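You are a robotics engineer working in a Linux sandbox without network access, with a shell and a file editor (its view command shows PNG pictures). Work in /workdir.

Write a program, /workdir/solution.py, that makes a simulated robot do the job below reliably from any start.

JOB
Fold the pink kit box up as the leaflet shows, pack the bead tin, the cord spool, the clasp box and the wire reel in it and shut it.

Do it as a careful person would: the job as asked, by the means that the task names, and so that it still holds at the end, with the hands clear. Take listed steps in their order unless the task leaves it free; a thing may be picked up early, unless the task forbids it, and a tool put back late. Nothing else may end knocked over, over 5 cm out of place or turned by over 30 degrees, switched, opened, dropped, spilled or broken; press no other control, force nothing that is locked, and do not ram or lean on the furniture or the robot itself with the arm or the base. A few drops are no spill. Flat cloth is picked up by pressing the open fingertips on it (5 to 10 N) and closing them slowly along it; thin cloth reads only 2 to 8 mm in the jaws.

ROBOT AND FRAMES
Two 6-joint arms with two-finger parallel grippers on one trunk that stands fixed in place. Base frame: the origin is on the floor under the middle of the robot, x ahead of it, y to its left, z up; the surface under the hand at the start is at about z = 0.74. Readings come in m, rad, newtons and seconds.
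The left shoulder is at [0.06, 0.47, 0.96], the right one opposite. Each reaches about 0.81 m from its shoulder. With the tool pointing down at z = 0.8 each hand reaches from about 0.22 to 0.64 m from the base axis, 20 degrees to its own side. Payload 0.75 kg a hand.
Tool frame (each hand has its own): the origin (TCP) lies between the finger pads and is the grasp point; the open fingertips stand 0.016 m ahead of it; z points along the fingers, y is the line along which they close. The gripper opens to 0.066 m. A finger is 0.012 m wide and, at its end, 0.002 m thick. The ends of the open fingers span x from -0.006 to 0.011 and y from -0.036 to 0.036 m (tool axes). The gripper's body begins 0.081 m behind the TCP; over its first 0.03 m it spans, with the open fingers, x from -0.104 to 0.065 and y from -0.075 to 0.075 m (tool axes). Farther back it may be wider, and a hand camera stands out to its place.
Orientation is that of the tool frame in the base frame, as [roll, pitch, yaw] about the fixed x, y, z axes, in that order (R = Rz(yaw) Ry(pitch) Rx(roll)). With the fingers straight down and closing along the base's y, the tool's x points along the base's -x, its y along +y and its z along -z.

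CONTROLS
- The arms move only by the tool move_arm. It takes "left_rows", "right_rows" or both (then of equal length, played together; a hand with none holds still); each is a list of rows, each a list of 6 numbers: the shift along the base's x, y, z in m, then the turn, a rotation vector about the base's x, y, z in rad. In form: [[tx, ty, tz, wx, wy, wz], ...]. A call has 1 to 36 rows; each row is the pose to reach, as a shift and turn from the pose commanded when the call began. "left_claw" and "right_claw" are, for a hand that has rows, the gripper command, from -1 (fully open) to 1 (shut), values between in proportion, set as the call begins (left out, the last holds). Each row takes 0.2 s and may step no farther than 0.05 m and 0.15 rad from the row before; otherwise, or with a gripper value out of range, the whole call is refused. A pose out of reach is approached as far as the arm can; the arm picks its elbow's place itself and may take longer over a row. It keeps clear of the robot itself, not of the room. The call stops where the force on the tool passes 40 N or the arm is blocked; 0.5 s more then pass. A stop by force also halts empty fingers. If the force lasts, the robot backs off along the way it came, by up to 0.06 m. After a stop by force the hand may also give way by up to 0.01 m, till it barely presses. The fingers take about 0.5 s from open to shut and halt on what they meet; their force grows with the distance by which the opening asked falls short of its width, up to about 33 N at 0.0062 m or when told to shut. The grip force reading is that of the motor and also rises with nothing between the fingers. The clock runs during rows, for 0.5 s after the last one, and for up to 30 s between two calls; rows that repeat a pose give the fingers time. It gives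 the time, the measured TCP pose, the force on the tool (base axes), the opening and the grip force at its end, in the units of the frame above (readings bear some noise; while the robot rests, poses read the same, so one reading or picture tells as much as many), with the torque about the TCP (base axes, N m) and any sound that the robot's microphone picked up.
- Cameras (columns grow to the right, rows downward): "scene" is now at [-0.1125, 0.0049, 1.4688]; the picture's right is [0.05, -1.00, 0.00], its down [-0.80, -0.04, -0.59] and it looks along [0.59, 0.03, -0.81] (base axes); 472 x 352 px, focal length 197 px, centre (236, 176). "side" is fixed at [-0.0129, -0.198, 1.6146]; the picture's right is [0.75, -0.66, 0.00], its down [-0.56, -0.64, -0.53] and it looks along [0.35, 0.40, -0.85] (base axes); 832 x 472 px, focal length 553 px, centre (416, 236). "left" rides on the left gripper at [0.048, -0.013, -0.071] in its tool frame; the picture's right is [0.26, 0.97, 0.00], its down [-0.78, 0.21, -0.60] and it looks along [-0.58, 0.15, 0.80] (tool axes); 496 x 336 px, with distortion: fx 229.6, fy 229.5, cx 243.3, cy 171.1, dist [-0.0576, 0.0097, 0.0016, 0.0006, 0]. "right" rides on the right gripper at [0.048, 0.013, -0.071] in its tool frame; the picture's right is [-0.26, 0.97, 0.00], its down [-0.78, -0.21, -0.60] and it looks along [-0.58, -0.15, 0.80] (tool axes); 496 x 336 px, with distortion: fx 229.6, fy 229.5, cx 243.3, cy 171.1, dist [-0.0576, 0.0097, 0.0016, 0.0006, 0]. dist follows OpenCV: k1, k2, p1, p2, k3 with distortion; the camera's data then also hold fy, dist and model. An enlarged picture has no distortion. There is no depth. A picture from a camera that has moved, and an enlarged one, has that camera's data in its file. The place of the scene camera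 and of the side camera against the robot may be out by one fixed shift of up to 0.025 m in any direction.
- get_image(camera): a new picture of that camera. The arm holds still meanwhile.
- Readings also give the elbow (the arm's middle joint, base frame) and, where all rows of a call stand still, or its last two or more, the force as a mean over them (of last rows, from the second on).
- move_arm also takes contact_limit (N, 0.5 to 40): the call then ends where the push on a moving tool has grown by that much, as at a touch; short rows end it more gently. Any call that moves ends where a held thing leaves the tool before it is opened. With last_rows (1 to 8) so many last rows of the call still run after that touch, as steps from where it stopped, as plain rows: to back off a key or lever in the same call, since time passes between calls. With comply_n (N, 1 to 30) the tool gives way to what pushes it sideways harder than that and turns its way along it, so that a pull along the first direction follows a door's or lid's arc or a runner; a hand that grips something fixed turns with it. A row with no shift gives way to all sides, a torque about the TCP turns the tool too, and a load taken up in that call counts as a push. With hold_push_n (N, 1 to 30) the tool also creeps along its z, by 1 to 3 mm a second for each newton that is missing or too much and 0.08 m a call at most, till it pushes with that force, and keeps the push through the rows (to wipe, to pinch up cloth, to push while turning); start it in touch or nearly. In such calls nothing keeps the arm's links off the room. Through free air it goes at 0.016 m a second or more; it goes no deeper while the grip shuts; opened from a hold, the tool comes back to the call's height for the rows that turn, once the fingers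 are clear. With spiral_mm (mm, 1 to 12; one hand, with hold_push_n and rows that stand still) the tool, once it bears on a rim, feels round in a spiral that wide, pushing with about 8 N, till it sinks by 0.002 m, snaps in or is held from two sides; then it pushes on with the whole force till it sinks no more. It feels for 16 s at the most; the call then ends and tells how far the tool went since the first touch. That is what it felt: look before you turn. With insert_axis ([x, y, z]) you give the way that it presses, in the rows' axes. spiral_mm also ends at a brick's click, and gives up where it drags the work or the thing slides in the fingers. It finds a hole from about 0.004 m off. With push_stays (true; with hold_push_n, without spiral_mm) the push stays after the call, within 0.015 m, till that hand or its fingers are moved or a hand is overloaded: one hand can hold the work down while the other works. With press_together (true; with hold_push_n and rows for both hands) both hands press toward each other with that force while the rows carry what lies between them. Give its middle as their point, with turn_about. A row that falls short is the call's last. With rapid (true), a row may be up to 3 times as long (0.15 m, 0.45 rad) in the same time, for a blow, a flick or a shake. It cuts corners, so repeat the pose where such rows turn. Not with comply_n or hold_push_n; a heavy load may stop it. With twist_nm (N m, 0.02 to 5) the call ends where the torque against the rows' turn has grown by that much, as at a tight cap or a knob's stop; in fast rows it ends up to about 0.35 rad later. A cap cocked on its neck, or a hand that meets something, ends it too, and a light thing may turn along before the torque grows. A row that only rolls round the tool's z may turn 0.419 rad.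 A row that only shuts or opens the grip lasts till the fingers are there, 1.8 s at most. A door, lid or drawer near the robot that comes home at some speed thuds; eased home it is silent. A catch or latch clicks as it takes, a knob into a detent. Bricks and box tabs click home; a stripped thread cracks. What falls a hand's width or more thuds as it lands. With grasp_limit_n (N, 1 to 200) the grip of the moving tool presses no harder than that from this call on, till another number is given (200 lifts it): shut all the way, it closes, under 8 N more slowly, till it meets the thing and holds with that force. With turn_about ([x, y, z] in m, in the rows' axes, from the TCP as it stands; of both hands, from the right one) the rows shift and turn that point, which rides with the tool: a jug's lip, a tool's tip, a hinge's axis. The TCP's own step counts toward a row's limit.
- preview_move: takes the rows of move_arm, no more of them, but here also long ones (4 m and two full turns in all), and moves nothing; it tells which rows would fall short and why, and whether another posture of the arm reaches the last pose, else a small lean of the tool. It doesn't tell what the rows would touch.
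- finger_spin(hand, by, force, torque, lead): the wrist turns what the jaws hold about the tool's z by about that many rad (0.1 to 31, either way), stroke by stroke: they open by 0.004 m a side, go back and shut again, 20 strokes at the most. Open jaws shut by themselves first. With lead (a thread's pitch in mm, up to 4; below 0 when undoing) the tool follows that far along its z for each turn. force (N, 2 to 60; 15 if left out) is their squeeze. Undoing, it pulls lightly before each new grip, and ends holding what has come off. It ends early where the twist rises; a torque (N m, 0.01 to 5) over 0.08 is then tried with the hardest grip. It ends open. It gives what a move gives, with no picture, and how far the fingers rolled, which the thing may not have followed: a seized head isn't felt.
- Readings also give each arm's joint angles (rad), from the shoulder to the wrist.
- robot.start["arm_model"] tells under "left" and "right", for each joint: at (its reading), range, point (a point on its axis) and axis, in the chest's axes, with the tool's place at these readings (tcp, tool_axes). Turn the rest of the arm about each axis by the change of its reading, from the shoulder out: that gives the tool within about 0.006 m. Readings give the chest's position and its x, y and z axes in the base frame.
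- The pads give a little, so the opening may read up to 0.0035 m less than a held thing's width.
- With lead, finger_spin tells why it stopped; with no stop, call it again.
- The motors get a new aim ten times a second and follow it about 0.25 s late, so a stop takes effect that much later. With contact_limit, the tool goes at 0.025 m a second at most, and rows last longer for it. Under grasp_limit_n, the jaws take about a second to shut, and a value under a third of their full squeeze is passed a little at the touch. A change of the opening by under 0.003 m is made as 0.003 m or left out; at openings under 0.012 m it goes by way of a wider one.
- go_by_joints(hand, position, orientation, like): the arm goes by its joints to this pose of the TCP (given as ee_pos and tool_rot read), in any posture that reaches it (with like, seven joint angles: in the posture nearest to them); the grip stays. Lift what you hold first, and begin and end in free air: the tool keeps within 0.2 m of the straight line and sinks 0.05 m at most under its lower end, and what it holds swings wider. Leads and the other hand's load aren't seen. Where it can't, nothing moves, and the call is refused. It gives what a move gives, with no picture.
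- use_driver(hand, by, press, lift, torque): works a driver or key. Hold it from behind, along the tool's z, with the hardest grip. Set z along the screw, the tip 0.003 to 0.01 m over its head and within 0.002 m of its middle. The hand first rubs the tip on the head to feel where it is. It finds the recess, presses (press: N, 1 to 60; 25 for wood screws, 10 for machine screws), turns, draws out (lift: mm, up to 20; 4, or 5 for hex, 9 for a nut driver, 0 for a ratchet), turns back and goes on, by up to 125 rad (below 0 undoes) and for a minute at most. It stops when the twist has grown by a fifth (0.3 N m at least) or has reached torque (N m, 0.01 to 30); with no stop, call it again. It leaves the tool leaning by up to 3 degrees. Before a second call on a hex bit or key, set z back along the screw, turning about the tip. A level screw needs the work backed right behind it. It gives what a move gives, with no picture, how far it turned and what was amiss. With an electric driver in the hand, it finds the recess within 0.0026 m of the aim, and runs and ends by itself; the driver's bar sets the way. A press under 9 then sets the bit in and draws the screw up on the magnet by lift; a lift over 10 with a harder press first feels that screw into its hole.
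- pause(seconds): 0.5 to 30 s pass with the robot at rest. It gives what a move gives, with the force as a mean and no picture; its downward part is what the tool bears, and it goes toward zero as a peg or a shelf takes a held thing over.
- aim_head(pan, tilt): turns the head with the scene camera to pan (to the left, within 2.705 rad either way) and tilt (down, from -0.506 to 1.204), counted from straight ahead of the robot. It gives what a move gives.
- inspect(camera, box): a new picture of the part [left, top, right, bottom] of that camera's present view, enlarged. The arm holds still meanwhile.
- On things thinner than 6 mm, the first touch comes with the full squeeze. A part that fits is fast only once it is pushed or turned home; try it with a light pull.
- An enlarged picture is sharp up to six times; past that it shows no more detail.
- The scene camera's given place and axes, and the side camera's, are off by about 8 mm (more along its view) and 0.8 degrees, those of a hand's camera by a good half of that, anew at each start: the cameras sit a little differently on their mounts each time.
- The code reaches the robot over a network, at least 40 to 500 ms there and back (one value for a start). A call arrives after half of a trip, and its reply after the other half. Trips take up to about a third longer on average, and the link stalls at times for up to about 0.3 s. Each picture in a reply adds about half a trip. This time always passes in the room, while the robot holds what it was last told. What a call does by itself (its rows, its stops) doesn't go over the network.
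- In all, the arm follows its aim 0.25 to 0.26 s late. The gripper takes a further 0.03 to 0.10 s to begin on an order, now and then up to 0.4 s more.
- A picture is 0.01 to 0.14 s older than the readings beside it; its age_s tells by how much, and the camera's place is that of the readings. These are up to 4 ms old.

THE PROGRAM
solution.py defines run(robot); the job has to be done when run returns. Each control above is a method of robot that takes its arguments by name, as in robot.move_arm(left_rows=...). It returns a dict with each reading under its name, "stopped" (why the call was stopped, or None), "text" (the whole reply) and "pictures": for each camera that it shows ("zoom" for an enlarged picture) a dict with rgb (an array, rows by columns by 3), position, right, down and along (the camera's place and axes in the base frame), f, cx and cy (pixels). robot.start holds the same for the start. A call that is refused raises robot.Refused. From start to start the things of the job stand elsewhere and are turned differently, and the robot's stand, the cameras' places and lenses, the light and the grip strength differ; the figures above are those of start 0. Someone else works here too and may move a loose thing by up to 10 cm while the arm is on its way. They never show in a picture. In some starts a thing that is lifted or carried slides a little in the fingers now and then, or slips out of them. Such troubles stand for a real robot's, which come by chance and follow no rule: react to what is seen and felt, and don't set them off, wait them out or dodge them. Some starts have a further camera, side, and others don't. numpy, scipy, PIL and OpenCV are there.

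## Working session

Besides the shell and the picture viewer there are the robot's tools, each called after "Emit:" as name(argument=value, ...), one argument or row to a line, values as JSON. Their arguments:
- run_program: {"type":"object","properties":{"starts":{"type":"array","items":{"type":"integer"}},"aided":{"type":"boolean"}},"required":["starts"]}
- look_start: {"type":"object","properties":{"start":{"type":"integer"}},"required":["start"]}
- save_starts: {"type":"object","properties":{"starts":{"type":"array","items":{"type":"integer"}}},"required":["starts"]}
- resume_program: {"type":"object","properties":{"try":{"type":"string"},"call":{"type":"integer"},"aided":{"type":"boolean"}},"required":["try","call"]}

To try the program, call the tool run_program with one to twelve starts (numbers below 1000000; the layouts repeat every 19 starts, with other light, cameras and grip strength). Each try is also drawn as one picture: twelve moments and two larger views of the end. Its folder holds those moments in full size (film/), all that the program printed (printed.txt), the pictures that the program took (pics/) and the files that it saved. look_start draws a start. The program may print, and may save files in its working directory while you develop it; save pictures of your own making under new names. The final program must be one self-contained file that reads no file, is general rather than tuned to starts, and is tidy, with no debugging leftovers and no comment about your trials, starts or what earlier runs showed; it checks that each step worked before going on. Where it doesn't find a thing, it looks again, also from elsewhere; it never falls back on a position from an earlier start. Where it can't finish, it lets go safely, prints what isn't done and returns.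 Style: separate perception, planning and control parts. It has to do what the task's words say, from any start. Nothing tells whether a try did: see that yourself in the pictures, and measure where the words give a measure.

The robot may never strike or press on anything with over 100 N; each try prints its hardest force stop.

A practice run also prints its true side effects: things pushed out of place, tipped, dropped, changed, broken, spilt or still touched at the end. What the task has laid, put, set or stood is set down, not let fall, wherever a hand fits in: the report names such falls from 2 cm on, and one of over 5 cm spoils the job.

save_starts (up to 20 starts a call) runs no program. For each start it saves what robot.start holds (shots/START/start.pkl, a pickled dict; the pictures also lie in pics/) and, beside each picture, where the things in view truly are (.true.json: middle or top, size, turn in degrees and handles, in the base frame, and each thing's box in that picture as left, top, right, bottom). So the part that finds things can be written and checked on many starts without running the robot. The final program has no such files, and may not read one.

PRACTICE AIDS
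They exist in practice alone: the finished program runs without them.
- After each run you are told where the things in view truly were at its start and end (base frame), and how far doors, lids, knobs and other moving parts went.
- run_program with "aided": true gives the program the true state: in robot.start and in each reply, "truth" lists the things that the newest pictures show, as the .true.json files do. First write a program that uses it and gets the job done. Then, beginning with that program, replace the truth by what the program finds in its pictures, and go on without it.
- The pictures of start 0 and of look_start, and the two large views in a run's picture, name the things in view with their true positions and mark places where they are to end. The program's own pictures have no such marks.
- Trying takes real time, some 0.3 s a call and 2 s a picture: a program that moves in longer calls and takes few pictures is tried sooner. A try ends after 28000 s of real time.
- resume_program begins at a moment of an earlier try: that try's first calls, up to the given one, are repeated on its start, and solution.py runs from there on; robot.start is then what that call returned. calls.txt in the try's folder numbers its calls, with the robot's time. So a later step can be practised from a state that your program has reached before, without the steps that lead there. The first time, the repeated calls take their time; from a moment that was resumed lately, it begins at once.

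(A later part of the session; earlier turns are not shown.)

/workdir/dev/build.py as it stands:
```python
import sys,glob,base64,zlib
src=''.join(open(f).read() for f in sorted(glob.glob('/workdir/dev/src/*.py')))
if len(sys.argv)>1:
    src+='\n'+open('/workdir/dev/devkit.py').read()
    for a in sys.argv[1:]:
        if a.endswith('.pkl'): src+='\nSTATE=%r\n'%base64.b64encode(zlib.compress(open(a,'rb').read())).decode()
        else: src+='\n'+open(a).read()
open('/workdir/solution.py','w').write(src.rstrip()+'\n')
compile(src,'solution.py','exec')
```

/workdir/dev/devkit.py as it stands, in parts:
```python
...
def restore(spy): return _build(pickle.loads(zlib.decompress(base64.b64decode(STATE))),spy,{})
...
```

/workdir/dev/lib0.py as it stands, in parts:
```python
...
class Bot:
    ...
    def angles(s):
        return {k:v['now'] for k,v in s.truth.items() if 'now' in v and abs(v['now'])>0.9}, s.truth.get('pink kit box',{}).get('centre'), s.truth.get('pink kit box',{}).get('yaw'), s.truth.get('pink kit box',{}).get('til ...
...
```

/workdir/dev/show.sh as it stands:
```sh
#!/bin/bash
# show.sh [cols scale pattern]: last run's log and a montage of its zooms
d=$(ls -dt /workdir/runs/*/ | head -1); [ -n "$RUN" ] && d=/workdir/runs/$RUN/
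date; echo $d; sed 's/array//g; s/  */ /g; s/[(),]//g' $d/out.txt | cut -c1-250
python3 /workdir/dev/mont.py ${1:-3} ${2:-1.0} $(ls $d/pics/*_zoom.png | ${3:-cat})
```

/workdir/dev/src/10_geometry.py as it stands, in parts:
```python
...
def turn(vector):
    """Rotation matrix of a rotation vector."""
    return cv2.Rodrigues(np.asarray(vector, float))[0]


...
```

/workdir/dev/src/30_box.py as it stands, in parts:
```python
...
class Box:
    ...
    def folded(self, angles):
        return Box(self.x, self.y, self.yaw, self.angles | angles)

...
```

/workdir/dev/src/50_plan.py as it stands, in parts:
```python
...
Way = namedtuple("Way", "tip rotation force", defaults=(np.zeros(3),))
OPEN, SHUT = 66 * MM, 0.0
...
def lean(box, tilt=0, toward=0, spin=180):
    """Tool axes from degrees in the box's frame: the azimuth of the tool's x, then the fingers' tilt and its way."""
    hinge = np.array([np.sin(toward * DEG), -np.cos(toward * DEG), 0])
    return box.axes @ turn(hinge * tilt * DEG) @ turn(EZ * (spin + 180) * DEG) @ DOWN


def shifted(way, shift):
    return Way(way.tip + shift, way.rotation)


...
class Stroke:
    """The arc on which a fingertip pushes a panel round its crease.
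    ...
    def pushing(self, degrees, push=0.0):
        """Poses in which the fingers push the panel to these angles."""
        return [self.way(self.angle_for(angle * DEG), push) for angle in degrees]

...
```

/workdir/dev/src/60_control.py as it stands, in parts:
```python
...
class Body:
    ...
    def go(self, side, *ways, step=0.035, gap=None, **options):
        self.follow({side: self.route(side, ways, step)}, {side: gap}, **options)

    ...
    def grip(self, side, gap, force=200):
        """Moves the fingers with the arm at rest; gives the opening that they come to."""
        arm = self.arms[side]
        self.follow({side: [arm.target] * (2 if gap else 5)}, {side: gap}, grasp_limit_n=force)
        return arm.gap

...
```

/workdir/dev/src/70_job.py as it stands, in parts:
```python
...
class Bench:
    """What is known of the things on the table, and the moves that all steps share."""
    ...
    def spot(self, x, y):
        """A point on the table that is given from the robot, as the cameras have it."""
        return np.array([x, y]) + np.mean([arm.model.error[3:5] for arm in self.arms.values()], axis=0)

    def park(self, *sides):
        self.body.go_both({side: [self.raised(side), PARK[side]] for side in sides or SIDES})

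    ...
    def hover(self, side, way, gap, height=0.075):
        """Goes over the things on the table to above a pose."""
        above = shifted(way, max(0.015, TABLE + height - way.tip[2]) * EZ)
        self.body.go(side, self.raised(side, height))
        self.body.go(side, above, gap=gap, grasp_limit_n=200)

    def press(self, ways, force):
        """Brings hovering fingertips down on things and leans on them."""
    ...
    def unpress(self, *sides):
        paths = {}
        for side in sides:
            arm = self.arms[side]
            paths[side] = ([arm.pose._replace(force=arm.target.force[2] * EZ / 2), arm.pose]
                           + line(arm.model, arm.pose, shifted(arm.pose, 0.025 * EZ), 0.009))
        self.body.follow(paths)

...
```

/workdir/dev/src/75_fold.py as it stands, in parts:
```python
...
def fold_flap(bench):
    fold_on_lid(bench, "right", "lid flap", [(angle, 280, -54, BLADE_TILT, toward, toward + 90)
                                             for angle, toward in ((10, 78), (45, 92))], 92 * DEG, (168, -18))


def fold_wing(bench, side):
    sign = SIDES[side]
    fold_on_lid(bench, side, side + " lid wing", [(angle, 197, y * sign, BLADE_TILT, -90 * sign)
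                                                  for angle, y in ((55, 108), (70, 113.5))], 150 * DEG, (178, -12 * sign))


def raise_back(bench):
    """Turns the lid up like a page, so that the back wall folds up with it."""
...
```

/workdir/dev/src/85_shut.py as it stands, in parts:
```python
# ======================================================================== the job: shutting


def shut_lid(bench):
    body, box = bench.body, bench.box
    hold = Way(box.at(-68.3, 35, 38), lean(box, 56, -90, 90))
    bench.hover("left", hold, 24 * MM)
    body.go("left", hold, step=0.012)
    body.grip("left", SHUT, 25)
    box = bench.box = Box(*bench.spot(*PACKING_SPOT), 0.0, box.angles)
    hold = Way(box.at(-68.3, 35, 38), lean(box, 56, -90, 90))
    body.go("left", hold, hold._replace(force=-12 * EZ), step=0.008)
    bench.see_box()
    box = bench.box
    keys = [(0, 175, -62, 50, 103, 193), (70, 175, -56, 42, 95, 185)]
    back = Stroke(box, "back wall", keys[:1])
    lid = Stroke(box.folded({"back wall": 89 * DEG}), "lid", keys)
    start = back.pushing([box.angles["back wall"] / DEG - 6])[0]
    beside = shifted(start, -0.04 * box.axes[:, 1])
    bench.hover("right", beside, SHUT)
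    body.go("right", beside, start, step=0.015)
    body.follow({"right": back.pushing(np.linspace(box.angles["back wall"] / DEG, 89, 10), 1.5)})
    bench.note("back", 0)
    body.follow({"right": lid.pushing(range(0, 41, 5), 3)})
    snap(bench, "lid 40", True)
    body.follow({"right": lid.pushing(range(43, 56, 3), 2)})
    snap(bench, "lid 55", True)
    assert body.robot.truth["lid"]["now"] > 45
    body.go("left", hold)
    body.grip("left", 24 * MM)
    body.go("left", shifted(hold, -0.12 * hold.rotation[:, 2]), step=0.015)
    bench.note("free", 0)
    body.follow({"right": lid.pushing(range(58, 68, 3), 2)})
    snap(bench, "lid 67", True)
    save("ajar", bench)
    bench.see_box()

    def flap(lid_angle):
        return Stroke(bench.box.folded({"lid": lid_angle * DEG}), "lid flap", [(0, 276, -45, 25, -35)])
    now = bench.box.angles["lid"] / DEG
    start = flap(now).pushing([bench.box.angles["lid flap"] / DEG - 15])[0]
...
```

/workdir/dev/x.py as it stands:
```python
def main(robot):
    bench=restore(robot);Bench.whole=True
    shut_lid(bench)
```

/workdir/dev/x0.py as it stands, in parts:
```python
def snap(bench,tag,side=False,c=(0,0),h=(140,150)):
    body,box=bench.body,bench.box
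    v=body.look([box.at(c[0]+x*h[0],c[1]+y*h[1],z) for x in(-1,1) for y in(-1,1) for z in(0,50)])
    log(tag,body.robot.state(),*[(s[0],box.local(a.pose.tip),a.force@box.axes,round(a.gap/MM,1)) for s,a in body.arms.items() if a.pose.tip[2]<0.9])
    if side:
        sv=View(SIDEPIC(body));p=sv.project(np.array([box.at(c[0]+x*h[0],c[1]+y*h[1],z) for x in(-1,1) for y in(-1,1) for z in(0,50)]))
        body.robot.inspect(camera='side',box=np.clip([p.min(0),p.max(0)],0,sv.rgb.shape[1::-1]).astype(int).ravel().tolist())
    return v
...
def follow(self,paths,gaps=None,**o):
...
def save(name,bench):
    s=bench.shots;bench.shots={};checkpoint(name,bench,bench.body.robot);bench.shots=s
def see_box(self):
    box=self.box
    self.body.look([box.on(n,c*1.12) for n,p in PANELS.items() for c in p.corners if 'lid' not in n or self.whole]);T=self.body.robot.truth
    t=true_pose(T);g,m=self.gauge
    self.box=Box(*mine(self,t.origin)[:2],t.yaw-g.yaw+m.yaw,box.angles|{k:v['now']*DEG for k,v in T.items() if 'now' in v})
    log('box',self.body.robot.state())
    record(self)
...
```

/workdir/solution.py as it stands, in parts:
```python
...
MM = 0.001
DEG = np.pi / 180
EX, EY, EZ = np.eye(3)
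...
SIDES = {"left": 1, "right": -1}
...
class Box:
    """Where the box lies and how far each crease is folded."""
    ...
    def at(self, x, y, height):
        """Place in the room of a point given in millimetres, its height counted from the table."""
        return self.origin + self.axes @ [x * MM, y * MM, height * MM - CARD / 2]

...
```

```bash
cd /workdir; cat dev/src/40_see.py dev/devkit.py dev/x0.py dev/x.py dev/off.py dev/mont.py
```

```text
# ======================================================================== perception: cameras and the flat blank


class View:
    """A picture with its camera's lens and pose."""

    def __init__(self, picture):
        self.rgb = np.asarray(picture["rgb"])
        self.focal = np.array([picture["f"], picture.get("fy", picture["f"])], float)
        self.centre = np.array([picture["cx"], picture["cy"]], float)
        self.distortion = np.array(picture["dist"], float) if picture.get("dist") is not None else None
        u, _, v = np.linalg.svd(np.column_stack([picture["right"], picture["down"], picture["along"]]))
        self.axes, self.position = u @ v, np.array(picture["position"], float)

    def rays(self, pixels):
        """Directions in the camera's own axes."""
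        flat = (np.asarray(pixels, float).reshape(-1, 2) - self.centre) / self.focal
        if self.distortion is not None and len(flat):
            flat = cv2.undistortPoints(flat[:, None], np.eye(3), self.distortion)[:, 0]
        return np.column_stack([flat, np.ones(len(flat))])

    def project(self, points):
        seen = (np.asarray(points) - self.position) @ self.axes
        flat = seen[..., :2] / np.maximum(seen[..., 2:], 1e-3)
        if self.distortion is not None:
            k1, k2, p1, p2 = self.distortion[:4]
            r2 = np.minimum((flat ** 2).sum(-1, keepdims=True), 4)
            flat = flat * (1 + k1 * r2 + k2 * r2 ** 2 + 2 * (flat @ [p2, p1])[..., None]) + r2 * [p2, p1]
        return flat * self.focal + self.centre

    def from_above(self, centre, half, pitch, height):
        """The picture laid on a level plane, rows along x and columns along y, with the grid's points."""
        steps = np.arange(-half, half + pitch / 2, pitch)
        x, y = np.meshgrid(centre[0] + steps, centre[1] + steps, indexing="ij")
        grid = np.dstack([x, y, np.full_like(x, height)])
        pixels = (self.project(grid) - 0.5).astype(np.float32)
        return cv2.remap(self.rgb, pixels[..., 0], pixels[..., 1], cv2.INTER_LINEAR), grid


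def channels(rgb, blur=0.8):
    return cv2.GaussianBlur(rgb.astype(np.float32), (0, 0), blur).transpose(2, 0, 1)


def is_card(r, g, b):
    return (r > 1.02 * g) & (r > 95) & (b > 0.86 * g)


def is_table(r, g, b):
    return (g > r) & (g > b) & (g > 35)


def find_blank(view):
    """Rough place of the flat blank, from its shape as seen from above, or None."""
    pitch = 5 * MM
    top, grid = view.from_above((0.4, 0.0), 0.8, pitch, FLOOR)
    r, g, b = channels(top)
    pink = (r > 1.06 * g) & (r > 110) & (b > 0.93 * g) & (b < r)
    evidence = pink.astype(np.float32) - 2 * is_table(r, g, b).astype(np.float32)
    reach = 64
    best = (0.0, None)
    for yaw in np.arange(-180, 180, 3) * DEG:
        shape = np.zeros((2 * reach + 1,) * 2, np.uint8)
        corners = OUTLINE @ turn(EZ * yaw)[:2, :2].T / pitch + reach
        cv2.fillPoly(shape, [np.round(corners[:, ::-1]).astype(np.int32)], 1)
        rim = cv2.dilate(shape, np.ones((7, 7), np.uint8)) - shape
        score = cv2.filter2D(evidence, -1, (shape - 0.5 * rim).astype(np.float32),
                             borderType=cv2.BORDER_CONSTANT) / shape.sum()
        peak = np.unravel_index(score.argmax(), score.shape)
        if score[peak] > best[0]:
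            best = (score[peak], Box(*grid[peak][:2], yaw))
    return best[1] if best[0] > 0.5 else None


def card_rim(view):
    """Rays through the line between card and table, and rays one pixel outside it."""
    r, g, b = channels(view.rgb)
    card = cv2.morphologyEx(is_card(r, g, b).astype(np.uint8), cv2.MORPH_OPEN, np.ones((3, 3)))
    rim = card - cv2.erode(card, cv2.getStructuringElement(cv2.MORPH_CROSS, (3, 3)))
    rows, columns = np.array(np.nonzero(rim[6:-6, 6:-6])) + 6
    soft = cv2.GaussianBlur(card.astype(np.float32), (0, 0), 1.8)
    normals = -np.column_stack([cv2.Sobel(soft, -1, 1, 0)[rows, columns], cv2.Sobel(soft, -1, 0, 1)[rows, columns]])
    normals /= np.linalg.norm(normals, axis=1, keepdims=True) + 1e-9
    steps = np.arange(-3, 6.01, 0.25)
    across = np.array([rows[:, None] + normals[:, 1:] * steps, columns[:, None] + normals[:, :1] * steps])
    red = map_coordinates(r, across, order=3, mode="nearest")
    beyond = [map_coordinates(c, across[..., -1], order=1, mode="nearest") for c in (r, g, b)]
    keep = is_table(*beyond) & (red[:, 0] - red[:, -1] > 30)
    fall = np.maximum(red[:, :24] - red[:, 2:26], 0) ** 4 + 1e-9
    pixels = np.column_stack([columns, rows]) + 0.5 + normals * (fall @ steps[1:25] / fall.sum(1))[:, None]
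    return view.rays(pixels[keep]), view.rays((pixels + normals)[keep])


def outline_samples():
    points, normals = [], []
    for a, b in zip(OUTLINE, np.roll(OUTLINE, -1, 0)):
        count = max(1, int(np.linalg.norm(b - a) / (0.5 * MM)))
        points.append(a + np.outer((np.arange(count) + 0.5) / count, b - a))
        normals.append(np.tile(unit([a[1] - b[1], b[0] - a[0]]), (count, 1)))
    return cKDTree(np.vstack(points)), np.vstack(normals)


OUTLINE_POINTS, OUTLINE_NORMALS = outline_samples()
Sighting = namedtuple("Sighting", "axes position weight good")


def outline_misfit(axes, position, rays, outer_rays):
    """Pixels by which rays miss the blank's outline, for a camera pose in the blank's frame."""
    hits = []
    for bundle in (rays @ axes.T, outer_rays @ axes.T):
        hits.append(position[:2] + bundle[:, :2] * (CARD / 2 - position[2]) / np.minimum(bundle[:, 2:], -0.05))
    distance, nearest = OUTLINE_POINTS.query(hits[0])
    normals, pixel = OUTLINE_NORMALS[nearest], hits[1] - hits[0]
    off = ((hits[0] - OUTLINE_POINTS.data[nearest]) * normals).sum(1)
    off = np.where(distance > np.abs(off) + 0.4 * MM, np.sign(off) * distance, off)
    return off / np.maximum(np.abs((pixel * normals).sum(1)), 0.5 * np.linalg.norm(pixel, axis=1) + 1e-9)


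def sight_blank(rim, axes, position, box, scales=(20, 6, 2, 0.6)):
    """A camera's pose in the flat blank's frame, refined from a guess of it in the room."""
    axes, position = box.axes.T @ axes, (position - box.origin) @ box.axes
    if len(rim[0]) < 150:
        return Sighting(axes, position, np.zeros((6, 6)), False)
    spread = np.array([0.05] * 3 + [0.02] * 3)
    change = np.zeros(7)
    for scale in scales:
        def misfit(x):
            return np.r_[outline_misfit(turn(x[:3]) @ axes, position + x[3:6], *rim) - x[6],
                         x[:6] / spread * scale, np.full(9, x[6] * scale / 2)]
        fit = least_squares(misfit, change, loss="cauchy", f_scale=scale, x_scale=np.r_[spread, 2], max_nfev=25)
        change = fit.x
    off = fit.fun[:len(rim[0])]
    near = np.abs(off) < 1
    covariance = np.linalg.inv(fit.jac.T @ fit.jac + 1e-6 * np.eye(7))[:6, :6] + np.diag([1e-6] * 3 + [4e-8] * 3)
    good = near.mean() > 0.6 and np.sqrt(np.mean(off[near] ** 2)) < 0.45 and abs(change[6]) < 1.5
    return Sighting(turn(change[:3]) @ axes, position + change[3:6],
                    np.linalg.cholesky(np.linalg.inv(covariance)).T, good)


def sighting_misfit(sighting, axes, position, box):
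    return sighting.weight @ np.r_[turn_vector(box.axes.T @ axes @ sighting.axes.T),
                                   (position - box.origin) @ box.axes - sighting.position]


def place_blank(rim, camera, box):
    """Place of the flat blank, refined from a guess, for a camera whose pose is known; None if it does not fit."""
    def misfit(x):
        guess = Box(*x[:3])
        return np.r_[outline_misfit(guess.axes.T @ camera.axes, (camera.position - guess.origin) @ guess.axes, *rim)
                     - x[3], np.full(9, x[3])]
    if len(rim[0]) < 150:
        return None
    x = np.array([box.x, box.y, box.yaw, 0])
    for scale in (20, 6, 2, 0.6):
        x = least_squares(misfit, x, loss="cauchy", f_scale=scale, x_scale=[0.01, 0.01, 0.05, 1], max_nfev=25).x
    return Box(*x[:3]) if (np.abs(misfit(x)) < 1.5).mean() > 0.6 else None


Shot = namedtuple("Shot", "view rim box")


def calibrate_arm(model, mount, shots):
    """Fits an arm's errors to its hand camera's shots of the flat blank; tells how many of them agree."""
    joints = []
    for shot in shots:
        tool = shot.view.axes @ mount[0].T
        joints.append(model.read_joints(shot.view.position - tool @ mount[1], tool))
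    for scales in ((20, 6, 2, 0.6), (5, 2, 0.6), (2, 0.6)):
        seen = [(q, sight_blank(shot.rim, *model.camera_pose(q, mount), shot.box, scales), shot.box)
                for q, shot in zip(joints, shots)]
        seen = [entry for entry in seen if entry[1].good]

        def misfit(x):
            model.error = x * ERROR_SPREAD
            return np.concatenate([sighting_misfit(sighting, *model.camera_pose(q, mount), box)
                                   for q, sighting, box in seen] + [x])
        fit = least_squares(misfit, model.error / ERROR_SPREAD, loss="soft_l1", f_scale=2, max_nfev=40)
        model.error = fit.x * ERROR_SPREAD
    return int((np.linalg.norm(fit.fun[:6 * len(seen)].reshape(-1, 6), axis=1) < 6).sum())


import pickle,base64,zlib,traceback,time
np.set_printoptions(precision=1,suppress=True,linewidth=170)
_F=open('out.txt','w')
def log(*a): print(*a,file=_F,flush=True)
class Spy:
    def __init__(s,r,n=0): s.r=r;s.n=n;s.start=r.start;s.Refused=r.Refused;s.truth={};s.t=0
    def __getattr__(s,k):
        f=getattr(s.r,k)
        def g(**kw):
            s.n+=1;r=f(**kw);s.t=r.get('t',s.t)
            if k in('inspect','get_image'): s.truth={t['name'].replace('pink kit box ',''):t for t in r.get('truth',[])}
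            else:
                for l in r['text'].split('\n'):
                    if not l.startswith(('t:','left_','right_','chest','head','left joints','right joints','stops so far')): log('   >>',s.n,l)
            return r
        return g
    def state(s):
        b=s.truth.get('pink kit box',{})
        return f"[{s.n} t{s.t:.0f}] "+' '.join(f"{''.join(w[0] for w in k.split())}={v['now']:.0f}" for k,v in sorted(s.truth.items()) if 'now' in v and abs(v['now'])>0.9)+f" {b.get('centre')} {b.get('yaw',-90)+90} tilt {b.get('tilt')}"
def _plain(o):
    if type(o).__module__ in('builtins','numpy') or isinstance(o,np.generic):
        if isinstance(o,dict): return {k:_plain(v) for k,v in o.items()}
        if type(o) in(list,tuple): return type(o)(_plain(v) for v in o)
        return o
    if isinstance(o,Spy): return {'__spy__':o.n}
    if isinstance(o,tuple): return {'__nt__':type(o).__name__,'v':[_plain(v) for v in o]}
    return {'__cls__':type(o).__name__,'id':id(o),'d':_plain(o.__dict__)}
def _build(o,spy,memo):
    if isinstance(o,dict):
        if '__spy__' in o: spy.n=o['__spy__'];return spy
        if '__nt__' in o: return globals()[o['__nt__']](*[_build(v,spy,memo) for v in o['v']])
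        if '__cls__' in o:
            if o['id'] not in memo:
                x=memo[o['id']]=object.__new__(globals()[o['__cls__']]);x.__dict__.update(_build(o['d'],spy,memo))
            return memo[o['id']]
        return {k:_build(v,spy,memo) for k,v in o.items()}
    if type(o) in(list,tuple): return type(o)(_build(v,spy,memo) for v in o)
    return o
def checkpoint(name,obj,spy):
    pickle.dump(_plain(obj),open(f'ck_{name}.pkl','wb'));log('CHECKPOINT',name,'call',spy.n)
def restore(spy): return _build(pickle.loads(zlib.decompress(base64.b64decode(STATE))),spy,{})
def run(robot):
    try: main(Spy(robot))
    except Exception: log(traceback.format_exc());print('EXC')
def snap(bench,tag,side=False,c=(0,0),h=(140,150)):
    body,box=bench.body,bench.box
    v=body.look([box.at(c[0]+x*h[0],c[1]+y*h[1],z) for x in(-1,1) for y in(-1,1) for z in(0,50)])
    log(tag,body.robot.state(),*[(s[0],box.local(a.pose.tip),a.force@box.axes,round(a.gap/MM,1)) for s,a in body.arms.items() if a.pose.tip[2]<0.9])
    if side:
        sv=View(SIDEPIC(body));p=sv.project(np.array([box.at(c[0]+x*h[0],c[1]+y*h[1],z) for x in(-1,1) for y in(-1,1) for z in(0,50)]))
        body.robot.inspect(camera='side',box=np.clip([p.min(0),p.max(0)],0,sv.rgb.shape[1::-1]).astype(int).ravel().tolist())
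    return v
_SP=[]
def SIDEPIC(body):
    if not _SP: _SP.append(body.robot.get_image(camera='side')['pictures']['side'])
    return _SP[0]
def micro(body,side,p,r=0.02):
    m=body.mount(side);s=(np.asarray(p)-m[1])@m[0];u=s[:2]/s[2]*229.6+[243.3,171.1];h=r/s[2]*229.6
    body.robot.inspect(camera=side,box=np.clip([u-[h*1.47,h],u+[h*1.47,h]],0,[496,336]).astype(int).ravel().tolist())
# ---- clearance logger
from scipy.spatial import ConvexHull
def _piece(secs):
    v=np.array([[x,y,-b] for b,x0,x1,y0,y1 in secs for x in(x0,x1) for y in(y0,y1)],float)*MM
    pts=np.vstack([a+(c-a)*np.linspace(0,1,7)[:,None] for a,c in itertools.combinations(v,2)])
    return ConvexHull(v).equations,np.unique(pts.round(4),axis=0)
_HP={}
def hand_pieces(gap,side):
    k=(round(gap/MM),side)
    if k not in _HP:
        g=k[0]/2;c=-13*SIDES[side];P={}
        for s in(1,-1): P['finger%d'%s]=_piece([(0,-5.5,5.5,s*g,s*(g+1.8)),(54,-25,17,s*(g+5.7),s*(g+26.5)),(93,-28,20,s*(g+5),s*(g+26.5))])
        P['rail']=_piece([(93,-25,19,-75,75),(120,-25,19,-75,75)]);P['body']=_piece([(120,-32,28,-45,45),(240,-32,28,-35,35)])
        P['d405']=_piece([(105,-116,-53,-25,25),(170,-116,-30,-25,25)]);P['cube']=_piece([(80,37,62,c-13,c+13),(100,37,62,c-13,c+13)])
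        _HP[k]=P
    return _HP[k]
def clearances(ways,gaps):
    out=[];W={s:{n:ways[s].tip+p[1]@ways[s].rotation.T for n,p in hand_pieces(gaps[s],s).items()} for s in SIDES}
    for s in SIDES:
        for n,p in W[s].items():
            out.append((np.maximum(p[:,0]-0.17,p[:,2]-0.83).min(),s+' '+n+' deck'))
            if not n.startswith('finger'): out.append((p[:,2].min()-TABLE,s+' '+n+' table'))
        if np.linalg.norm(ways['left'].tip-ways['right'].tip)<0.3:
            o=OTHER[s]
            for m,p in W[o].items():
                l=(p-ways[s].tip)@ways[s].rotation
                for n,(eq,_) in hand_pieces(gaps[s],s).items(): out.append(((l@eq[:,:3].T+eq[:,3]).max(1).min(),f'{s} {n} {o} {m}'))
    return min(out)
_follow=Body.follow
VERBOSE=False
def follow(self,paths,gaps=None,**o):
    g={s:(gaps or {}).get(s) if (gaps or {}).get(s) is not None else a.gap for s,a in self.arms.items()}
    n=max(map(len,paths.values()));worst=(1,'')
    for k in sorted(set(list(range(0,n,3))+[n-1])):
        w={s:paths[s][min(k,len(paths[s])-1)] if s in paths else a.pose for s,a in self.arms.items()}
        worst=min(worst,clearances(w,g))
    if worst[0]<0.008: log('   !! clearance',round(worst[0]/MM),worst[1],'call',self.robot.n+1)
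    for s,p in paths.items():
        bad=[q for q in(self.arms[s].model.solve(*w[:2]) for w in p) if not comfortable(q)]
        if bad: log('   !! uneasy',s,np.round(bad[len(bad)//2],2).tolist(),len(bad),'of',len(p),'call',self.robot.n+1)
    _follow(self,paths,gaps,**o)
    if VERBOSE: log('     .',self.robot.n,*[f"{s[0]} e{(self.arms[s].pose.tip-self.arms[s].target.tip)/MM} f{self.arms[s].force}" for s in paths])
Body.follow=follow
_see_blank=Bench.see_blank
def see_blank(self):
    _see_blank(self);log('blank',round(self.box.x/MM,1),round(self.box.y/MM,1),round(self.box.yaw/DEG,1),self.body.robot.state())
Bench.see_blank=see_blank
_cal=calibrate_arm
def calibrate_arm(model,mount,shots):
    t=time.process_time();n=_cal(model,mount,shots);log('cal',model.side,n,len(shots),model.error/ERROR_SPREAD,round(time.process_time()-t));return n
def true_pose(T):
    """true box origin and yaw, from the creases' pivots"""
    A=[PANELS[k].pivot[:2] for k in T if k in PANELS and PANELS[k].parent=='floor'];B=[T[k]['pivot'][:2] for k in T if k in PANELS and PANELS[k].parent=='floor']
    A,B=np.array(A),np.array(B);a,b=A-A.mean(0),B-B.mean(0);yaw=np.arctan2((a[:,0]*b[:,1]-a[:,1]*b[:,0]).sum(),(a*b).sum())
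    return Box(*(B.mean(0)-turn(EZ*yaw)[:2,:2]@A.mean(0)),yaw)
def mine(bench,p):
    t,m=bench.gauge;return m.at(*t.local(np.array(p,float)))
def see_board(self):
    self.body.look();t=self.body.robot.truth['goods board'];self.board=Place(mine(self,t['centre'])[:2],t['yaw']*DEG);log('board',t['centre'],t['yaw'])
if not hasattr(Bench,'see_board'): Bench.see_board=see_board
def save(name,bench):
    s=bench.shots;bench.shots={};checkpoint(name,bench,bench.body.robot);bench.shots=s
def see_box(self):
    box=self.box
    self.body.look([box.on(n,c*1.12) for n,p in PANELS.items() for c in p.corners if 'lid' not in n or self.whole]);T=self.body.robot.truth
    t=true_pose(T);g,m=self.gauge
    self.box=Box(*mine(self,t.origin)[:2],t.yaw-g.yaw+m.yaw,box.angles|{k:v['now']*DEG for k,v in T.items() if 'now' in v})
    log('box',self.body.robot.state())
    record(self)
def record(self):
    r=self.body.robot
    pickle.dump(dict(truth=r.truth,axes=self.body.scene.axes,position=self.body.scene.position,box=_plain(self.box),hands={s:(tuple(a.pose[:2]),a.gap) for s,a in self.arms.items()}),open(f'seen_{r.n:03d}.pkl','wb'))
Bench.whole=False
if not hasattr(Bench,'see_box'): Bench.see_box=see_box
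def note(self,name,a): snap(self,f'{name} {a/DEG:.0f}',c=(60,0) if self.whole else (0,0),h=(200,130) if self.whole else (140,150))
Bench.note=note
def main(robot):
    bench=restore(robot);Bench.whole=True
    shut_lid(bench)
import glob,json,pickle,sys,os
from PIL import Image
exec(''.join(open(f).read() for f in sorted(glob.glob('/workdir/dev/src/*.py'))))
np.set_printoptions(precision=2,suppress=True,linewidth=170)
def load(f):
    d=json.load(open(f[:-4]+'.json'));d['rgb']=np.array(Image.open(f).convert('RGB'));return View(d)
import sys
from PIL import Image, ImageDraw
def mont(files,cols,out='/workdir/dev/m.png',scale=1.0,rot=False):
    ims=[Image.open(f).convert('RGB') for f in files]
    if rot: ims=[i.rotate(180) for i in ims]
    ims=[i.resize((int(i.width*scale),int(i.height*scale)),Image.LANCZOS) for i in ims]
    w=max(i.width for i in ims);h=max(i.height for i in ims)
    rows=(len(ims)+cols-1)//cols
    W=Image.new('RGB',(w*cols,h*rows))
    for k,(i,f) in enumerate(zip(ims,files)):
        ImageDraw.Draw(i).text((3,3),'/'.join(f.split('/')[-3::2]),fill=(255,255,0))
        W.paste(i,((k%cols)*w,(k//cols)*h))
    W.save(out)
if __name__=='__main__':
    a=sys.argv[1:]
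    rot='-r' in a
    a=[x for x in a if x!='-r']
    mont(a[2:],int(a[0]),scale=float(a[1]),rot=rot)
```

```bash
cd /workdir; dev/show.sh 4 0.45 "head -n 8"; ls runs/046_start7 runs/046_start7/pics; tail -30 runs/046_start7/calls.txt | cut -c1-200
```

```text
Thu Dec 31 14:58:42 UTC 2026
/workdir/runs/046_start7/
box [433 t832] bw=42 fw=90 iw=101 lbe=85 llw=87 ls=89 rbe=91 rs=89 wt=80 [0.349 -0.025 0.741] 1.0 tilt 0
back 0 [438 t841] bw=85 fw=90 iw=101 ls=89 l=5 lf=55 rbe=91 rlw=88 rs=89 wt=80 [0.349 -0.024 0.742] 1.0 tilt 0 'l' [-67.4 34.3 37.8] [-1.8 -0.9 12. ] 8.6 'r' [ 83.8 -61.2 102.9] [ 6.6 2.6 -2.2] 0.0
lid 40 [440 t844] bw=91 fw=90 iw=101 llw=87 ls=89 l=37 rbe=91 rlw=88 rs=89 wt=80 [0.349 -0.024 0.741] 1.0 tilt 0 'l' [-67.4 34.6 38. ] [-0.3 -1.9 10.6] 8.6 'r' [ 41.8 -57.  97.9] [ 6.9 2.8 -1.5] 0.0
lid 55 [444 t848] fw=90 iw=101 llw=87 ls=89 l=46 lf=55 rbe=91 rlw=88 rs=89 wt=80 [0.348 -0.025 0.741] 1.0 tilt 0 'l' [-67.4 34.6 38. ] [-1.7 0.  12.5] 8.6 'r' [ 35.6 -57.4 89.7] [6.8 1.7 0.9] 0.0
free 0 [449 t853] bw=58 iw=99 lbe=87 llw=87 ls=89 l=25 lf=55 rbe=91 rlw=88 wt=80 [0.285 -0.006 0.742] -35.0 tilt 0 'l' [-63.5 135.4 104. ] [ 2.8 -2.2 -3.5] 23.7 'r' [ 28.  -55.8 87.9] [ 4.1 2.2 -0.5] 0.0
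lid 67 [451 t855] bw=60 iw=99 lbe=87 llw=87 ls=89 l=25 lf=55 rbe=91 rlw=88 wt=80 [0.285 -0.005 0.742] -36.0 tilt 0 'l' [-64.  135.8 103.8] [ 2.5 -2.5 -3.1] 23.7 'r' [ 21.8 -56.1 77.1] [1.9 0.7 1.3] 0.0
CHECKPOINT ajar call 452
box [453 t855] bw=60 iw=99 lbe=87 llw=87 ls=89 l=25 lf=55 rbe=91 rlw=88 wt=80 [0.285 -0.005 0.742] -36.0 tilt 0
 !! clearance 4 left finger1 right rail call 456
 !! clearance 6 right rail left finger1 call 457
flap [458 t866] bw=64 lbe=87 llw=87 ls=89 l=27 lf=51 rbe=91 rlw=88 rs=89 wt=80 [0.287 0.006 0.741] -41.0 tilt 0 'r' [113.2 -12.9 76.1] [0.6 0.7 0.4] 0.0
flap [461 t868] bw=55 lbe=86 llw=87 ls=89 l=41 lf=51 rbe=91 rlw=88 rs=89 wt=80 [0.287 0.006 0.741] -41.0 tilt 0 'r' [113.  -13.2 76. ] [ 1.2 0.2 -0.3] 0.0
tucked [464 t871] bw=60 lbe=87 llw=87 ls=89 l=43 lf=51 rbe=91 rlw=88 rs=89 wt=80 [0.287 0.006 0.741] -41.0 tilt 0 'r' [110.9 -14.6 63. ] [1.5 2.1 2.9] 0.0
down [469 t879] bw=76 fw=90 lbe=88 llw=87 l=33 lf=52 rbe=91 rlw=88 rs=89 wt=80 [0.305 0.345 0.741] -48.0 tilt 0 'r' [109.4 -17.8 46.7] [0.6 0.6 1.1] 0.0
let go [472 t883] bw=76 fw=90 lbe=88 llw=87 l=33 lf=52 rbe=91 rlw=88 rs=89 wt=80 [0.305 0.345 0.742] -48.0 tilt 0
pressed [480 t892] bw=76 fw=90 lbe=88 llw=87 l=33 lf=52 rbe=91 rlw=88 rs=89 wt=80 [0.305 0.346 0.742] -48.0 tilt 0 'r' [-43.6 -18.3 20.9] [-0.2 0.7 2.3] 0.0
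 >> 482 right hand out of reach approached as far as the arm can: row 1 row 1: the arm would meet the robot's body; short by 0.008 m and 0.017 rad
Traceback most recent call last:
 File "solution.py" line 1270 in run
 try: mainSpyrobot
 ~~~~^^^^^^^^^^^^
 File "solution.py" line 1367 in main
 shut_lidbench
 ~~~~~~~~^^^^^^^
 File "solution.py" line 1222 in shut_lid
 bench.unpress"right"
 ~~~~~~~~~~~~~^^^^^^^^^
 File "solution.py" line 835 in unpress
 self.body.followpaths
 ~~~~~~~~~~~~~~~~^^^^^^^
 File "solution.py" line 1328 in follow
 _followselfpathsgaps**o
 ~~~~~~~^^^^^^^^^^^^^^^^^^^^^
 File "solution.py" line 699 in follow
 played = self.play{side: poses[:MOST_ROWS] for side poses in aims.items} options carrying
 File "solution.py" line 722 in play
 raise Failedf"a move was cut short: {why}"
<run_path>.Failed: a move was cut short: out of reach

runs/046_start7:
calls.txt
ck_ajar.pkl
film
film.png
out.txt
pics
printed.txt
seen_433.pkl
seen_453.pkl
solution.py

runs/046_start7/pics:
487_zoom.json
487_zoom.png
493_zoom.json
493_zoom.png
498_zoom.json
498_zoom.png
500_zoom.json
500_zoom.png
501_side.json
501_side.png
502_zoom.json
502_zoom.png
505_zoom.json
505_zoom.png
506_zoom.json
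506_zoom.png
510_zoom.json
510_zoom.png
512_zoom.json
512_zoom.png
513_zoom.json
513_zoom.png
514_zoom.json
514_zoom.png
519_zoom.json
519_zoom.png
520_zoom.json
520_zoom.png
522_zoom.json
522_zoom.png
523_zoom.json
523_zoom.png
525_zoom.json
525_zoom.png
526_zoom.json
526_zoom.png
530_zoom.json
530_zoom.png
531_zoom.json
531_zoom.png
533_zoom.json
533_zoom.png
534_zoom.json
534_zoom.png
542_zoom.json
542_zoom.png
543_zoom.json
543_zoom.png
453 856.2 s inspect
454 857.3 s move_arm
455 862.7 s move_arm
456 863.9 s move_arm
457 865.9 s move_arm
458 866.2 s inspect
459 866.6 s inspect
460 868.4 s move_arm
461 868.6 s inspect
462 869.1 s inspect
463 871.0 s move_arm
464 871.3 s inspect
465 871.7 s inspect
466 873.7 s move_arm
467 877.1 s move_arm
468 878.9 s move_arm
469 879.1 s inspect
470 879.6 s inspect
471 882.9 s move_arm
472 883.2 s inspect
473 883.6 s inspect
474 884.7 s move_arm
475 887.7 s move_arm
476 888.7 s move_arm
477 890.1 s move_arm
478 891.6 s move_arm
479 892.5 s move_arm
480 892.8 s inspect
481 893.2 s inspect
482 894.4 s move_arm
```

View /workdir/dev/m.png

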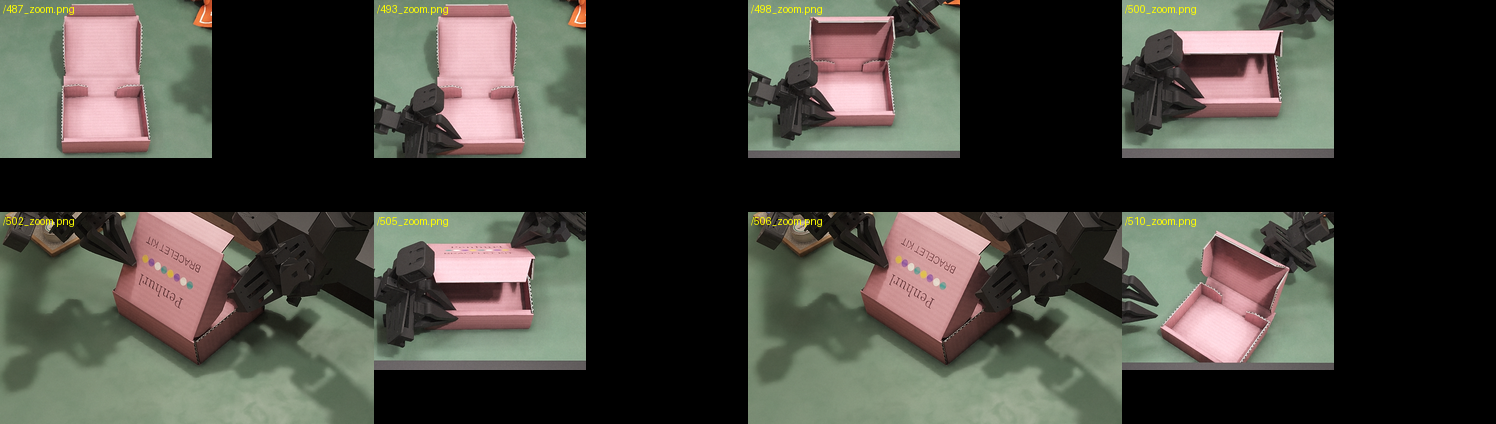

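```bash
cd /workdir; python3 - <<'E'
import re
p='dev/src/75_fold.py';s=open(p).read()
s=s.replace("((10, 78), (45, 92))], 92 * DEG, (168, -18))","((10, 78), (45, 92))], 156 * DEG, (168, 0))")
open(p,'w').write(s)
open('dev/src/85_shut.py','w').write('''

# ======================================================================== the job: shutting


def lower_lid(bench, lid, angles):
    """Pushes the lid on through some angles, more from above than square on, so that the box is not shoved."""
    ways = lid.pushing(angles, 1)
    slant = turn(-16 * DEG * lid.box.axes[:, 1])
    return [way._replace(force=slant @ way.force * (lid.push + 0.022 * angle)) for way, angle in zip(ways, angles)]


def shut_a(bench):
    body, box = bench.body, bench.box
    hold = Way(box.at(-68.3, 40, 38), lean(box, 56, -90, 90))
    bench.hover("left", hold, 24 * MM)
    body.go("left", hold, step=0.012)
    body.grip("left", SHUT, 25)
    box = bench.box = Box(*bench.spot(*PACKING_SPOT), 0.0, box.angles)
    hold = Way(box.at(-68.3, 40, 38), lean(box, 56, -90, 90))
    body.go("left", hold, hold._replace(force=-12 * EZ), step=0.008)
    bench.see_box()
    box = bench.box
    keys = [(0, 175, -62, 50, 103, 193), (70, 175, -56, 42, 95, 185)]
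    back = Stroke(box, "back wall", keys[:1])
    lid = Stroke(box.folded({"back wall": 89 * DEG}), "lid", keys)
    start = back.pushing([box.angles["back wall"] / DEG - 6])[0]
    beside = shifted(start, -0.04 * box.axes[:, 1])
    bench.hover("right", beside, SHUT)
    body.go("right", beside, start, step=0.015)
    body.follow({"right": back.pushing(np.linspace(box.angles["back wall"] / DEG, 89, 10), 2.5)})
    body.follow({"right": lower_lid(bench, lid, range(0, 41, 5))})
    snap(bench, "lid 40")
    body.follow({"right": lower_lid(bench, lid, range(44, 63, 3))})
    snap(bench, "lid 62", True)
    assert body.robot.truth["lid"]["now"] > 55
    body.go("left", hold)
    body.grip("left", 18 * MM)
    body.go("left", shifted(hold, -0.12 * hold.rotation[:, 2]), step=0.015)
    snap(bench, "free")
    body.follow({"right": lower_lid(bench, lid, range(64, 69, 2))})
    snap(bench, "lid 68", True)
    bench.see_box()
    save("ajar", bench)


def shut_b(bench):
    body, box = bench.body, bench.box
    keys = [(0, 175, -62, 50, 103, 193), (70, 175, -56, 42, 95, 185)]
    lid = Stroke(box.folded({"back wall": 89 * DEG}), "lid", keys)

    def flap(lid_angle):
        return Stroke(bench.box.folded({"lid": lid_angle * DEG}), "lid flap", [(0, 274, -45, 25, -35)])
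    now = bench.box.angles["lid"] / DEG
    start = flap(now).pushing([bench.box.angles["lid flap"] / DEG - 25])[0]
    bench.hover("left", start, SHUT, 0.11)
    body.go("left", start, step=0.012)
    body.follow({"left": flap(now).pushing(range(74, 107, 8), 5)})
    snap(bench, "flap", True)
    steps = np.arange(2, 11, 2)
    body.follow({"left": [flap(now + more).pushing([106], 5)[0] for more in steps], "right": lower_lid(bench, lid, 68 + steps)})
    snap(bench, "tucked", True)
    body.go("left", shifted(bench.arms["left"].pose, -0.012 * box.axes[:, 0]), step=0.004)
    bench.park("left")
    body.follow({"right": lower_lid(bench, lid, range(80, 93, 3))})
    snap(bench, "down", True)
    bench.park("right")
    snap(bench, "let go", True)
    way = Way(bench.box.at(-48, 0, 51), lean(bench.box, 15, 90))
    bench.hover("right", way, SHUT, 0.11)
    bench.press({"right": way}, 15)
    snap(bench, "pressed", True)
    bench.unpress("right")
    bench.park("right")
    bench.see_box()
''')
open('dev/x.py','w').write('''def main(robot):
    bench=restore(robot);Bench.whole=True
    fold_flap(bench);save("flap",bench)
    for s in SIDES: fold_wing(bench,s)
    save("wings",bench)
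    raise_back(bench);save("back",bench)
    shut_a(bench)
    shut_b(bench)
''')
E
python3 dev/build.py dev/x0.py dev/x.py runs/041_start7/ck_tray.pkl
```

```text
(no output)
```

Emit:
resume_program(
  try="041_start7",
  call=313,
  aided=true,
)

```text
start 7: the program ran to its end; ended at 844 s after 130 calls; force stops 0; side effects: kit board was pushed out of place; kit box front is still touched; kit box inner is still touched; kit box lid is still touched; kit box left dust is still touched; picture: runs/047_start7/film.png
truly, at the start (base frame, m): pink kit box middle [0.348, 0.189, 0.741], turned -125.0 degrees; bead tin middle [0.381, -0.132, 0.759], turned -5.0 degrees; pink kit box inside top [0.349, 0.188, 0.743], turned -125.0 degrees; cord spool middle [0.302, -0.125, 0.759], turned -5.0 degrees; clasp box middle [0.294, -0.204, 0.759], turned -5.0 degrees; wire reel middle [0.374, -0.212, 0.758], turned -5.0 degrees; pink kit box right side middle [0.284, 0.099, 0.741], turned to 0.0 degrees (shut 90.0, open 0.0); pink kit box right back ear middle [0.361, 0.044, 0.741], turned to 0.0 degrees (shut 90.0, open 0.0); pink kit box back wall middle [0.425, 0.134, 0.741], turned to -0.0 degrees (shut 90.0, open 0.0); goods board middle [0.338, -0.168, 0.745], turned -5.0 degrees; pink kit box right front ear middle [0.204, 0.155, 0.741], turned to -0.0 degrees (shut 90.0, open 0.0); pink kit box front wall middle [0.27, 0.244, 0.741], turned to -0.0 degrees (shut 90.0, open 0.0); pink kit box right lid wing middle [0.443, -0.002, 0.741], turned to 0.0 degrees (shut 90.0, open 0.0); pink kit box wall top middle [0.248, 0.259, 0.741], turned to -0.0 degrees (shut 90.0, open 0.0); pink kit box lid middle [0.499, 0.081, 0.741], turned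 to 0.0 degrees (shut 90.0, open 0.0); pink kit box left side middle [0.411, 0.278, 0.741], turned to 0.0 degrees (shut 90.0, open 0.0)
truly, at the end (base frame, m): pink kit box middle [0.349, -0.025, 0.741], turned -89.0 degrees; bead tin middle [0.367, -0.331, 0.759], turned -5.0 degrees; pink kit box inside top [0.351, -0.025, 0.743], turned -89.0 degrees; cord spool middle [0.287, -0.324, 0.759], turned -5.0 degrees; clasp box middle [0.28, -0.404, 0.759], turned -5.0 degrees; wire reel middle [0.36, -0.41, 0.758], turned -5.0 degrees; pink kit box left front ear middle [0.28, 0.032, 0.766], turned to 89.6 degrees (shut 90.0, open 0.0); pink kit box right lid wing middle [0.357, -0.108, 0.821], turned to 88.0 degrees (shut 90.0, open 0.0); pink kit box wall top middle [0.28, -0.026, 0.789], turned to 80.5 degrees (shut 90.0, open 0.0); pink kit box inner wall middle [0.284, -0.026, 0.766], turned to 100.0 degrees (shut 90.0, open 0.0); pink kit box front wall middle [0.277, -0.026, 0.765], turned to 89.6 degrees (shut 90.0, open 0.0); pink kit box lid middle [0.37, -0.025, 0.832], turned to 48.2 degrees (shut 90.0, open 0.0); pink kit box right back ear middle [0.417, -0.085, 0.765], turned to 91.1 degrees (shut 90.0, open 0.0); pink kit box left side middle [0.348, 0.062, 0.765], turned to 88.8 degrees (shut 90.0, open 0.0); pink kit box right side middle [0.35, -0.112, 0.765], turned to 88.8 degrees (shut 90.0, open 0.0); pink kit box left lid wing middle [0.355, 0.057, 0.821], turned to 90.1 degrees (shut 90.0, open 0.0)
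truly, parts that move: pink kit box right side turns from 90 (shut) to 0 (open) degrees: 0 at the start, 0 to 88.9 on the way, 88.8 at the end; pink kit box right back ear turns from 90 (shut) to 0 (open) degrees: 0 at the start, 0 to 91.4 on the way, 91.1 at the end; pink kit box back wall turns from 90 (shut) to 0 (open) degrees: -0 at the start, -1.1 to 89.8 on the way, 86.5 at the end; pink kit box right front ear turns from 90 (shut) to 0 (open) degrees: -0 at the start, -0 to -0 on the way, -0 at the end; pink kit box front wall turns from 90 (shut) to 0 (open) degrees: -0 at the start, -0 to 89.9 on the way, 89.6 at the end; pink kit box right lid wing turns from 90 (shut) to 0 (open) degrees: 0 at the start, 0 to 150.1 on the way, 88 at the end; pink kit box wall top turns from 90 (shut) to 0 (open) degrees: -0 at the start, -0 to 81.2 on the way, 80.5 at the end; pink kit box lid turns from 90 (shut) to 0 (open) degrees: 0 at the start, -0.1 to 48.2 on the way, 48.2 at the end
EXC
```

```bash
cd /workdir; dev/show.sh 4 0.45 "tail -n 12"
```

```text
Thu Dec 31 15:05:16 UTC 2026
/workdir/runs/047_start7/
lifted 0 [319 t608] fw=90 iw=99 lbe=83 lfe=90 ls=89 rbe=91 rs=89 wt=81 [0.309 0.004 0.756] 1.0 tilt 4 'l' [-71.1 9.7 34.1] [ 2.3 -6.8 -3.2] 8.6
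box [333 t630] iw=98 lbe=83 llw=1 ls=89 l=2 lf=15 rbe=91 rs=89 [0.311 0.005 0.744] 0.0 tilt 2
 !! uneasy right [0.47 1.26 0.54 0.93 1.07 0.06] 3 of 12 call 334
lid flap 7 N 163 [336 t639] iw=98 lbe=83 llw=1 ls=89 lf=159 rbe=91 rs=89 [0.309 0.009 0.742] -1.0 tilt 0 'l' [170.7 1.  5.9] [ 2.6 -3.3 14.8] 50.6 'r' [219.7 -31.9 38.5] [ 8.3 5.2 -1.5] 56.0
 !! uneasy right [0.47 1.24 0.58 0.93 1.06 0.05] 3 of 11 call 337
 !! uneasy right [0.45 1.2 0.67 0.96 1.01 0.01] 1 of 3 call 338
box [342 t651] iw=98 lbe=83 lfe=90 llw=1 ls=89 rbe=91 rs=89 wt=80 [0.309 0.009 0.742] -1.0 tilt 0
CHECKPOINT flap call 342
lifted 0 [348 t662] bw=-1 fw=90 iw=99 lbe=83 lfe=90 ls=89 rbe=91 rs=89 wt=81 [0.31 0.004 0.757] 0.0 tilt 4 'r' [-72.  -8.7 33.4] [ 3.8 6.6 -3.8] 8.6
box [362 t683] iw=98 lbe=83 llw=16 ls=89 lf=94 rbe=91 rlw=2 rs=89 [0.312 0.001 0.742] 0.0 tilt 0
left lid wing 5 N 155 [365 t692] iw=98 lbe=83 llw=154 ls=89 lf=94 rbe=91 rlw=2 rs=89 [0.312 0.001 0.742] 0.0 tilt 0 'l' [196.7 37.5 37.7] [-5.8 7.3 3.5] 55.7 'r' [182.6 -11.7 4.9] [ 1.1 0.6 17.8] 50.6
box [371 t704] iw=98 lbe=83 lfe=90 llw=90 ls=89 rbe=91 rlw=2 rs=89 wt=81 [0.313 0.002 0.742] 0.0 tilt 0
lifted 0 [377 t715] bw=-1 fw=90 iw=99 lbe=83 lfe=90 ls=89 rbe=91 rs=89 wt=81 [0.309 0.002 0.759] 1.0 tilt 4 'l' [-72.1 9.4 33.3] [ 3.  -7.7 -2.3] 8.6
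box [391 t736] iw=98 lbe=83 llw=90 ls=89 lf=93 rbe=91 rlw=16 rs=89 [0.313 0.004 0.742] 1.0 tilt 0
right lid wing 5 N 152 [394 t746] iw=98 lbe=83 llw=90 ls=89 lf=93 rbe=91 rlw=150 rs=89 [0.313 0.005 0.742] 1.0 tilt 0 'l' [181.7 14.9 5.8] [-3.5 3.7 17. ] 50.2 'r' [198.3 -39.6 37.7] [-5.  -7.2 2.9] 55.7
box [400 t758] iw=98 lbe=83 lfe=90 llw=90 ls=89 rbe=91 rlw=88 rs=89 wt=81 [0.313 0.005 0.742] 1.0 tilt 0
CHECKPOINT wings call 400
box [419 t790] fw=90 iw=99 lbe=83 lfe=90 ls=89 l=2 rbe=91 rlw=88 rs=89 wt=80 [0.35 -0.024 0.741] 2.0 tilt 0
back 0 [422 t800] bw=90 fw=90 iw=99 lfe=90 ls=89 rbe=91 rlw=88 rs=89 wt=80 [0.35 -0.025 0.741] 1.0 tilt 0 'l' [-5.3 5.9 5.1] [-0.7 -1.8 16.7] 50.6 'r' [ 45.  -67.8 90.1] [ 7.7 3.3 -5.3] 56.0
box [427 t814] fw=90 iw=99 lfe=90 llw=90 ls=89 rbe=91 rlw=88 rs=89 wt=80 [0.35 -0.025 0.741] 1.0 tilt 0
CHECKPOINT back call 427
box [433 t828] bw=43 fw=90 iw=100 lbe=85 lfe=90 ls=89 rbe=91 rs=89 wt=80 [0.349 -0.026 0.741] 1.0 tilt 0
lid 40 [439 t840] fw=90 iw=100 lfe=90 llw=90 ls=89 l=41 rbe=91 rlw=88 rs=89 wt=80 [0.349 -0.025 0.742] 1.0 tilt 0 'l' [-67.7 39.4 38.4] [-1.2 -2.1 10.5] 8.6 'r' [ 39.2 -57.3 95.2] [ 6.5 2.4 -0.8] 0.0
lid 62 [441 t843] fw=90 iw=100 lfe=90 llw=90 ls=89 l=48 rbe=91 rlw=88 rs=89 wt=80 [0.349 -0.025 0.741] 1.0 tilt 0 'l' [-67.6 39.4 38.4] [ 0.1 -2.4 10.7] 8.6 'r' [ 35.  -57.4 88. ] [7.  1.6 5.1] 0.0
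Traceback most recent call last:
 File "solution.py" line 1281 in run
 try: mainSpyrobot
 ~~~~^^^^^^^^^^^^
 File "solution.py" line 1382 in main
 shut_abench
 ~~~~~~^^^^^^^
 File "solution.py" line 1198 in shut_a
 assert body.robot.truth["lid"]["now"] > 55
 ^^^^^^^^^^^^^^^^^^^^^^^^^^^^^^^^^^^
AssertionError
```

```bash
cd /workdir; python3 dev/mont.py 2 1.0 $(ls runs/047_start7/pics/*_zoom.png | tail -n 2)
```

```text
(no output)
```

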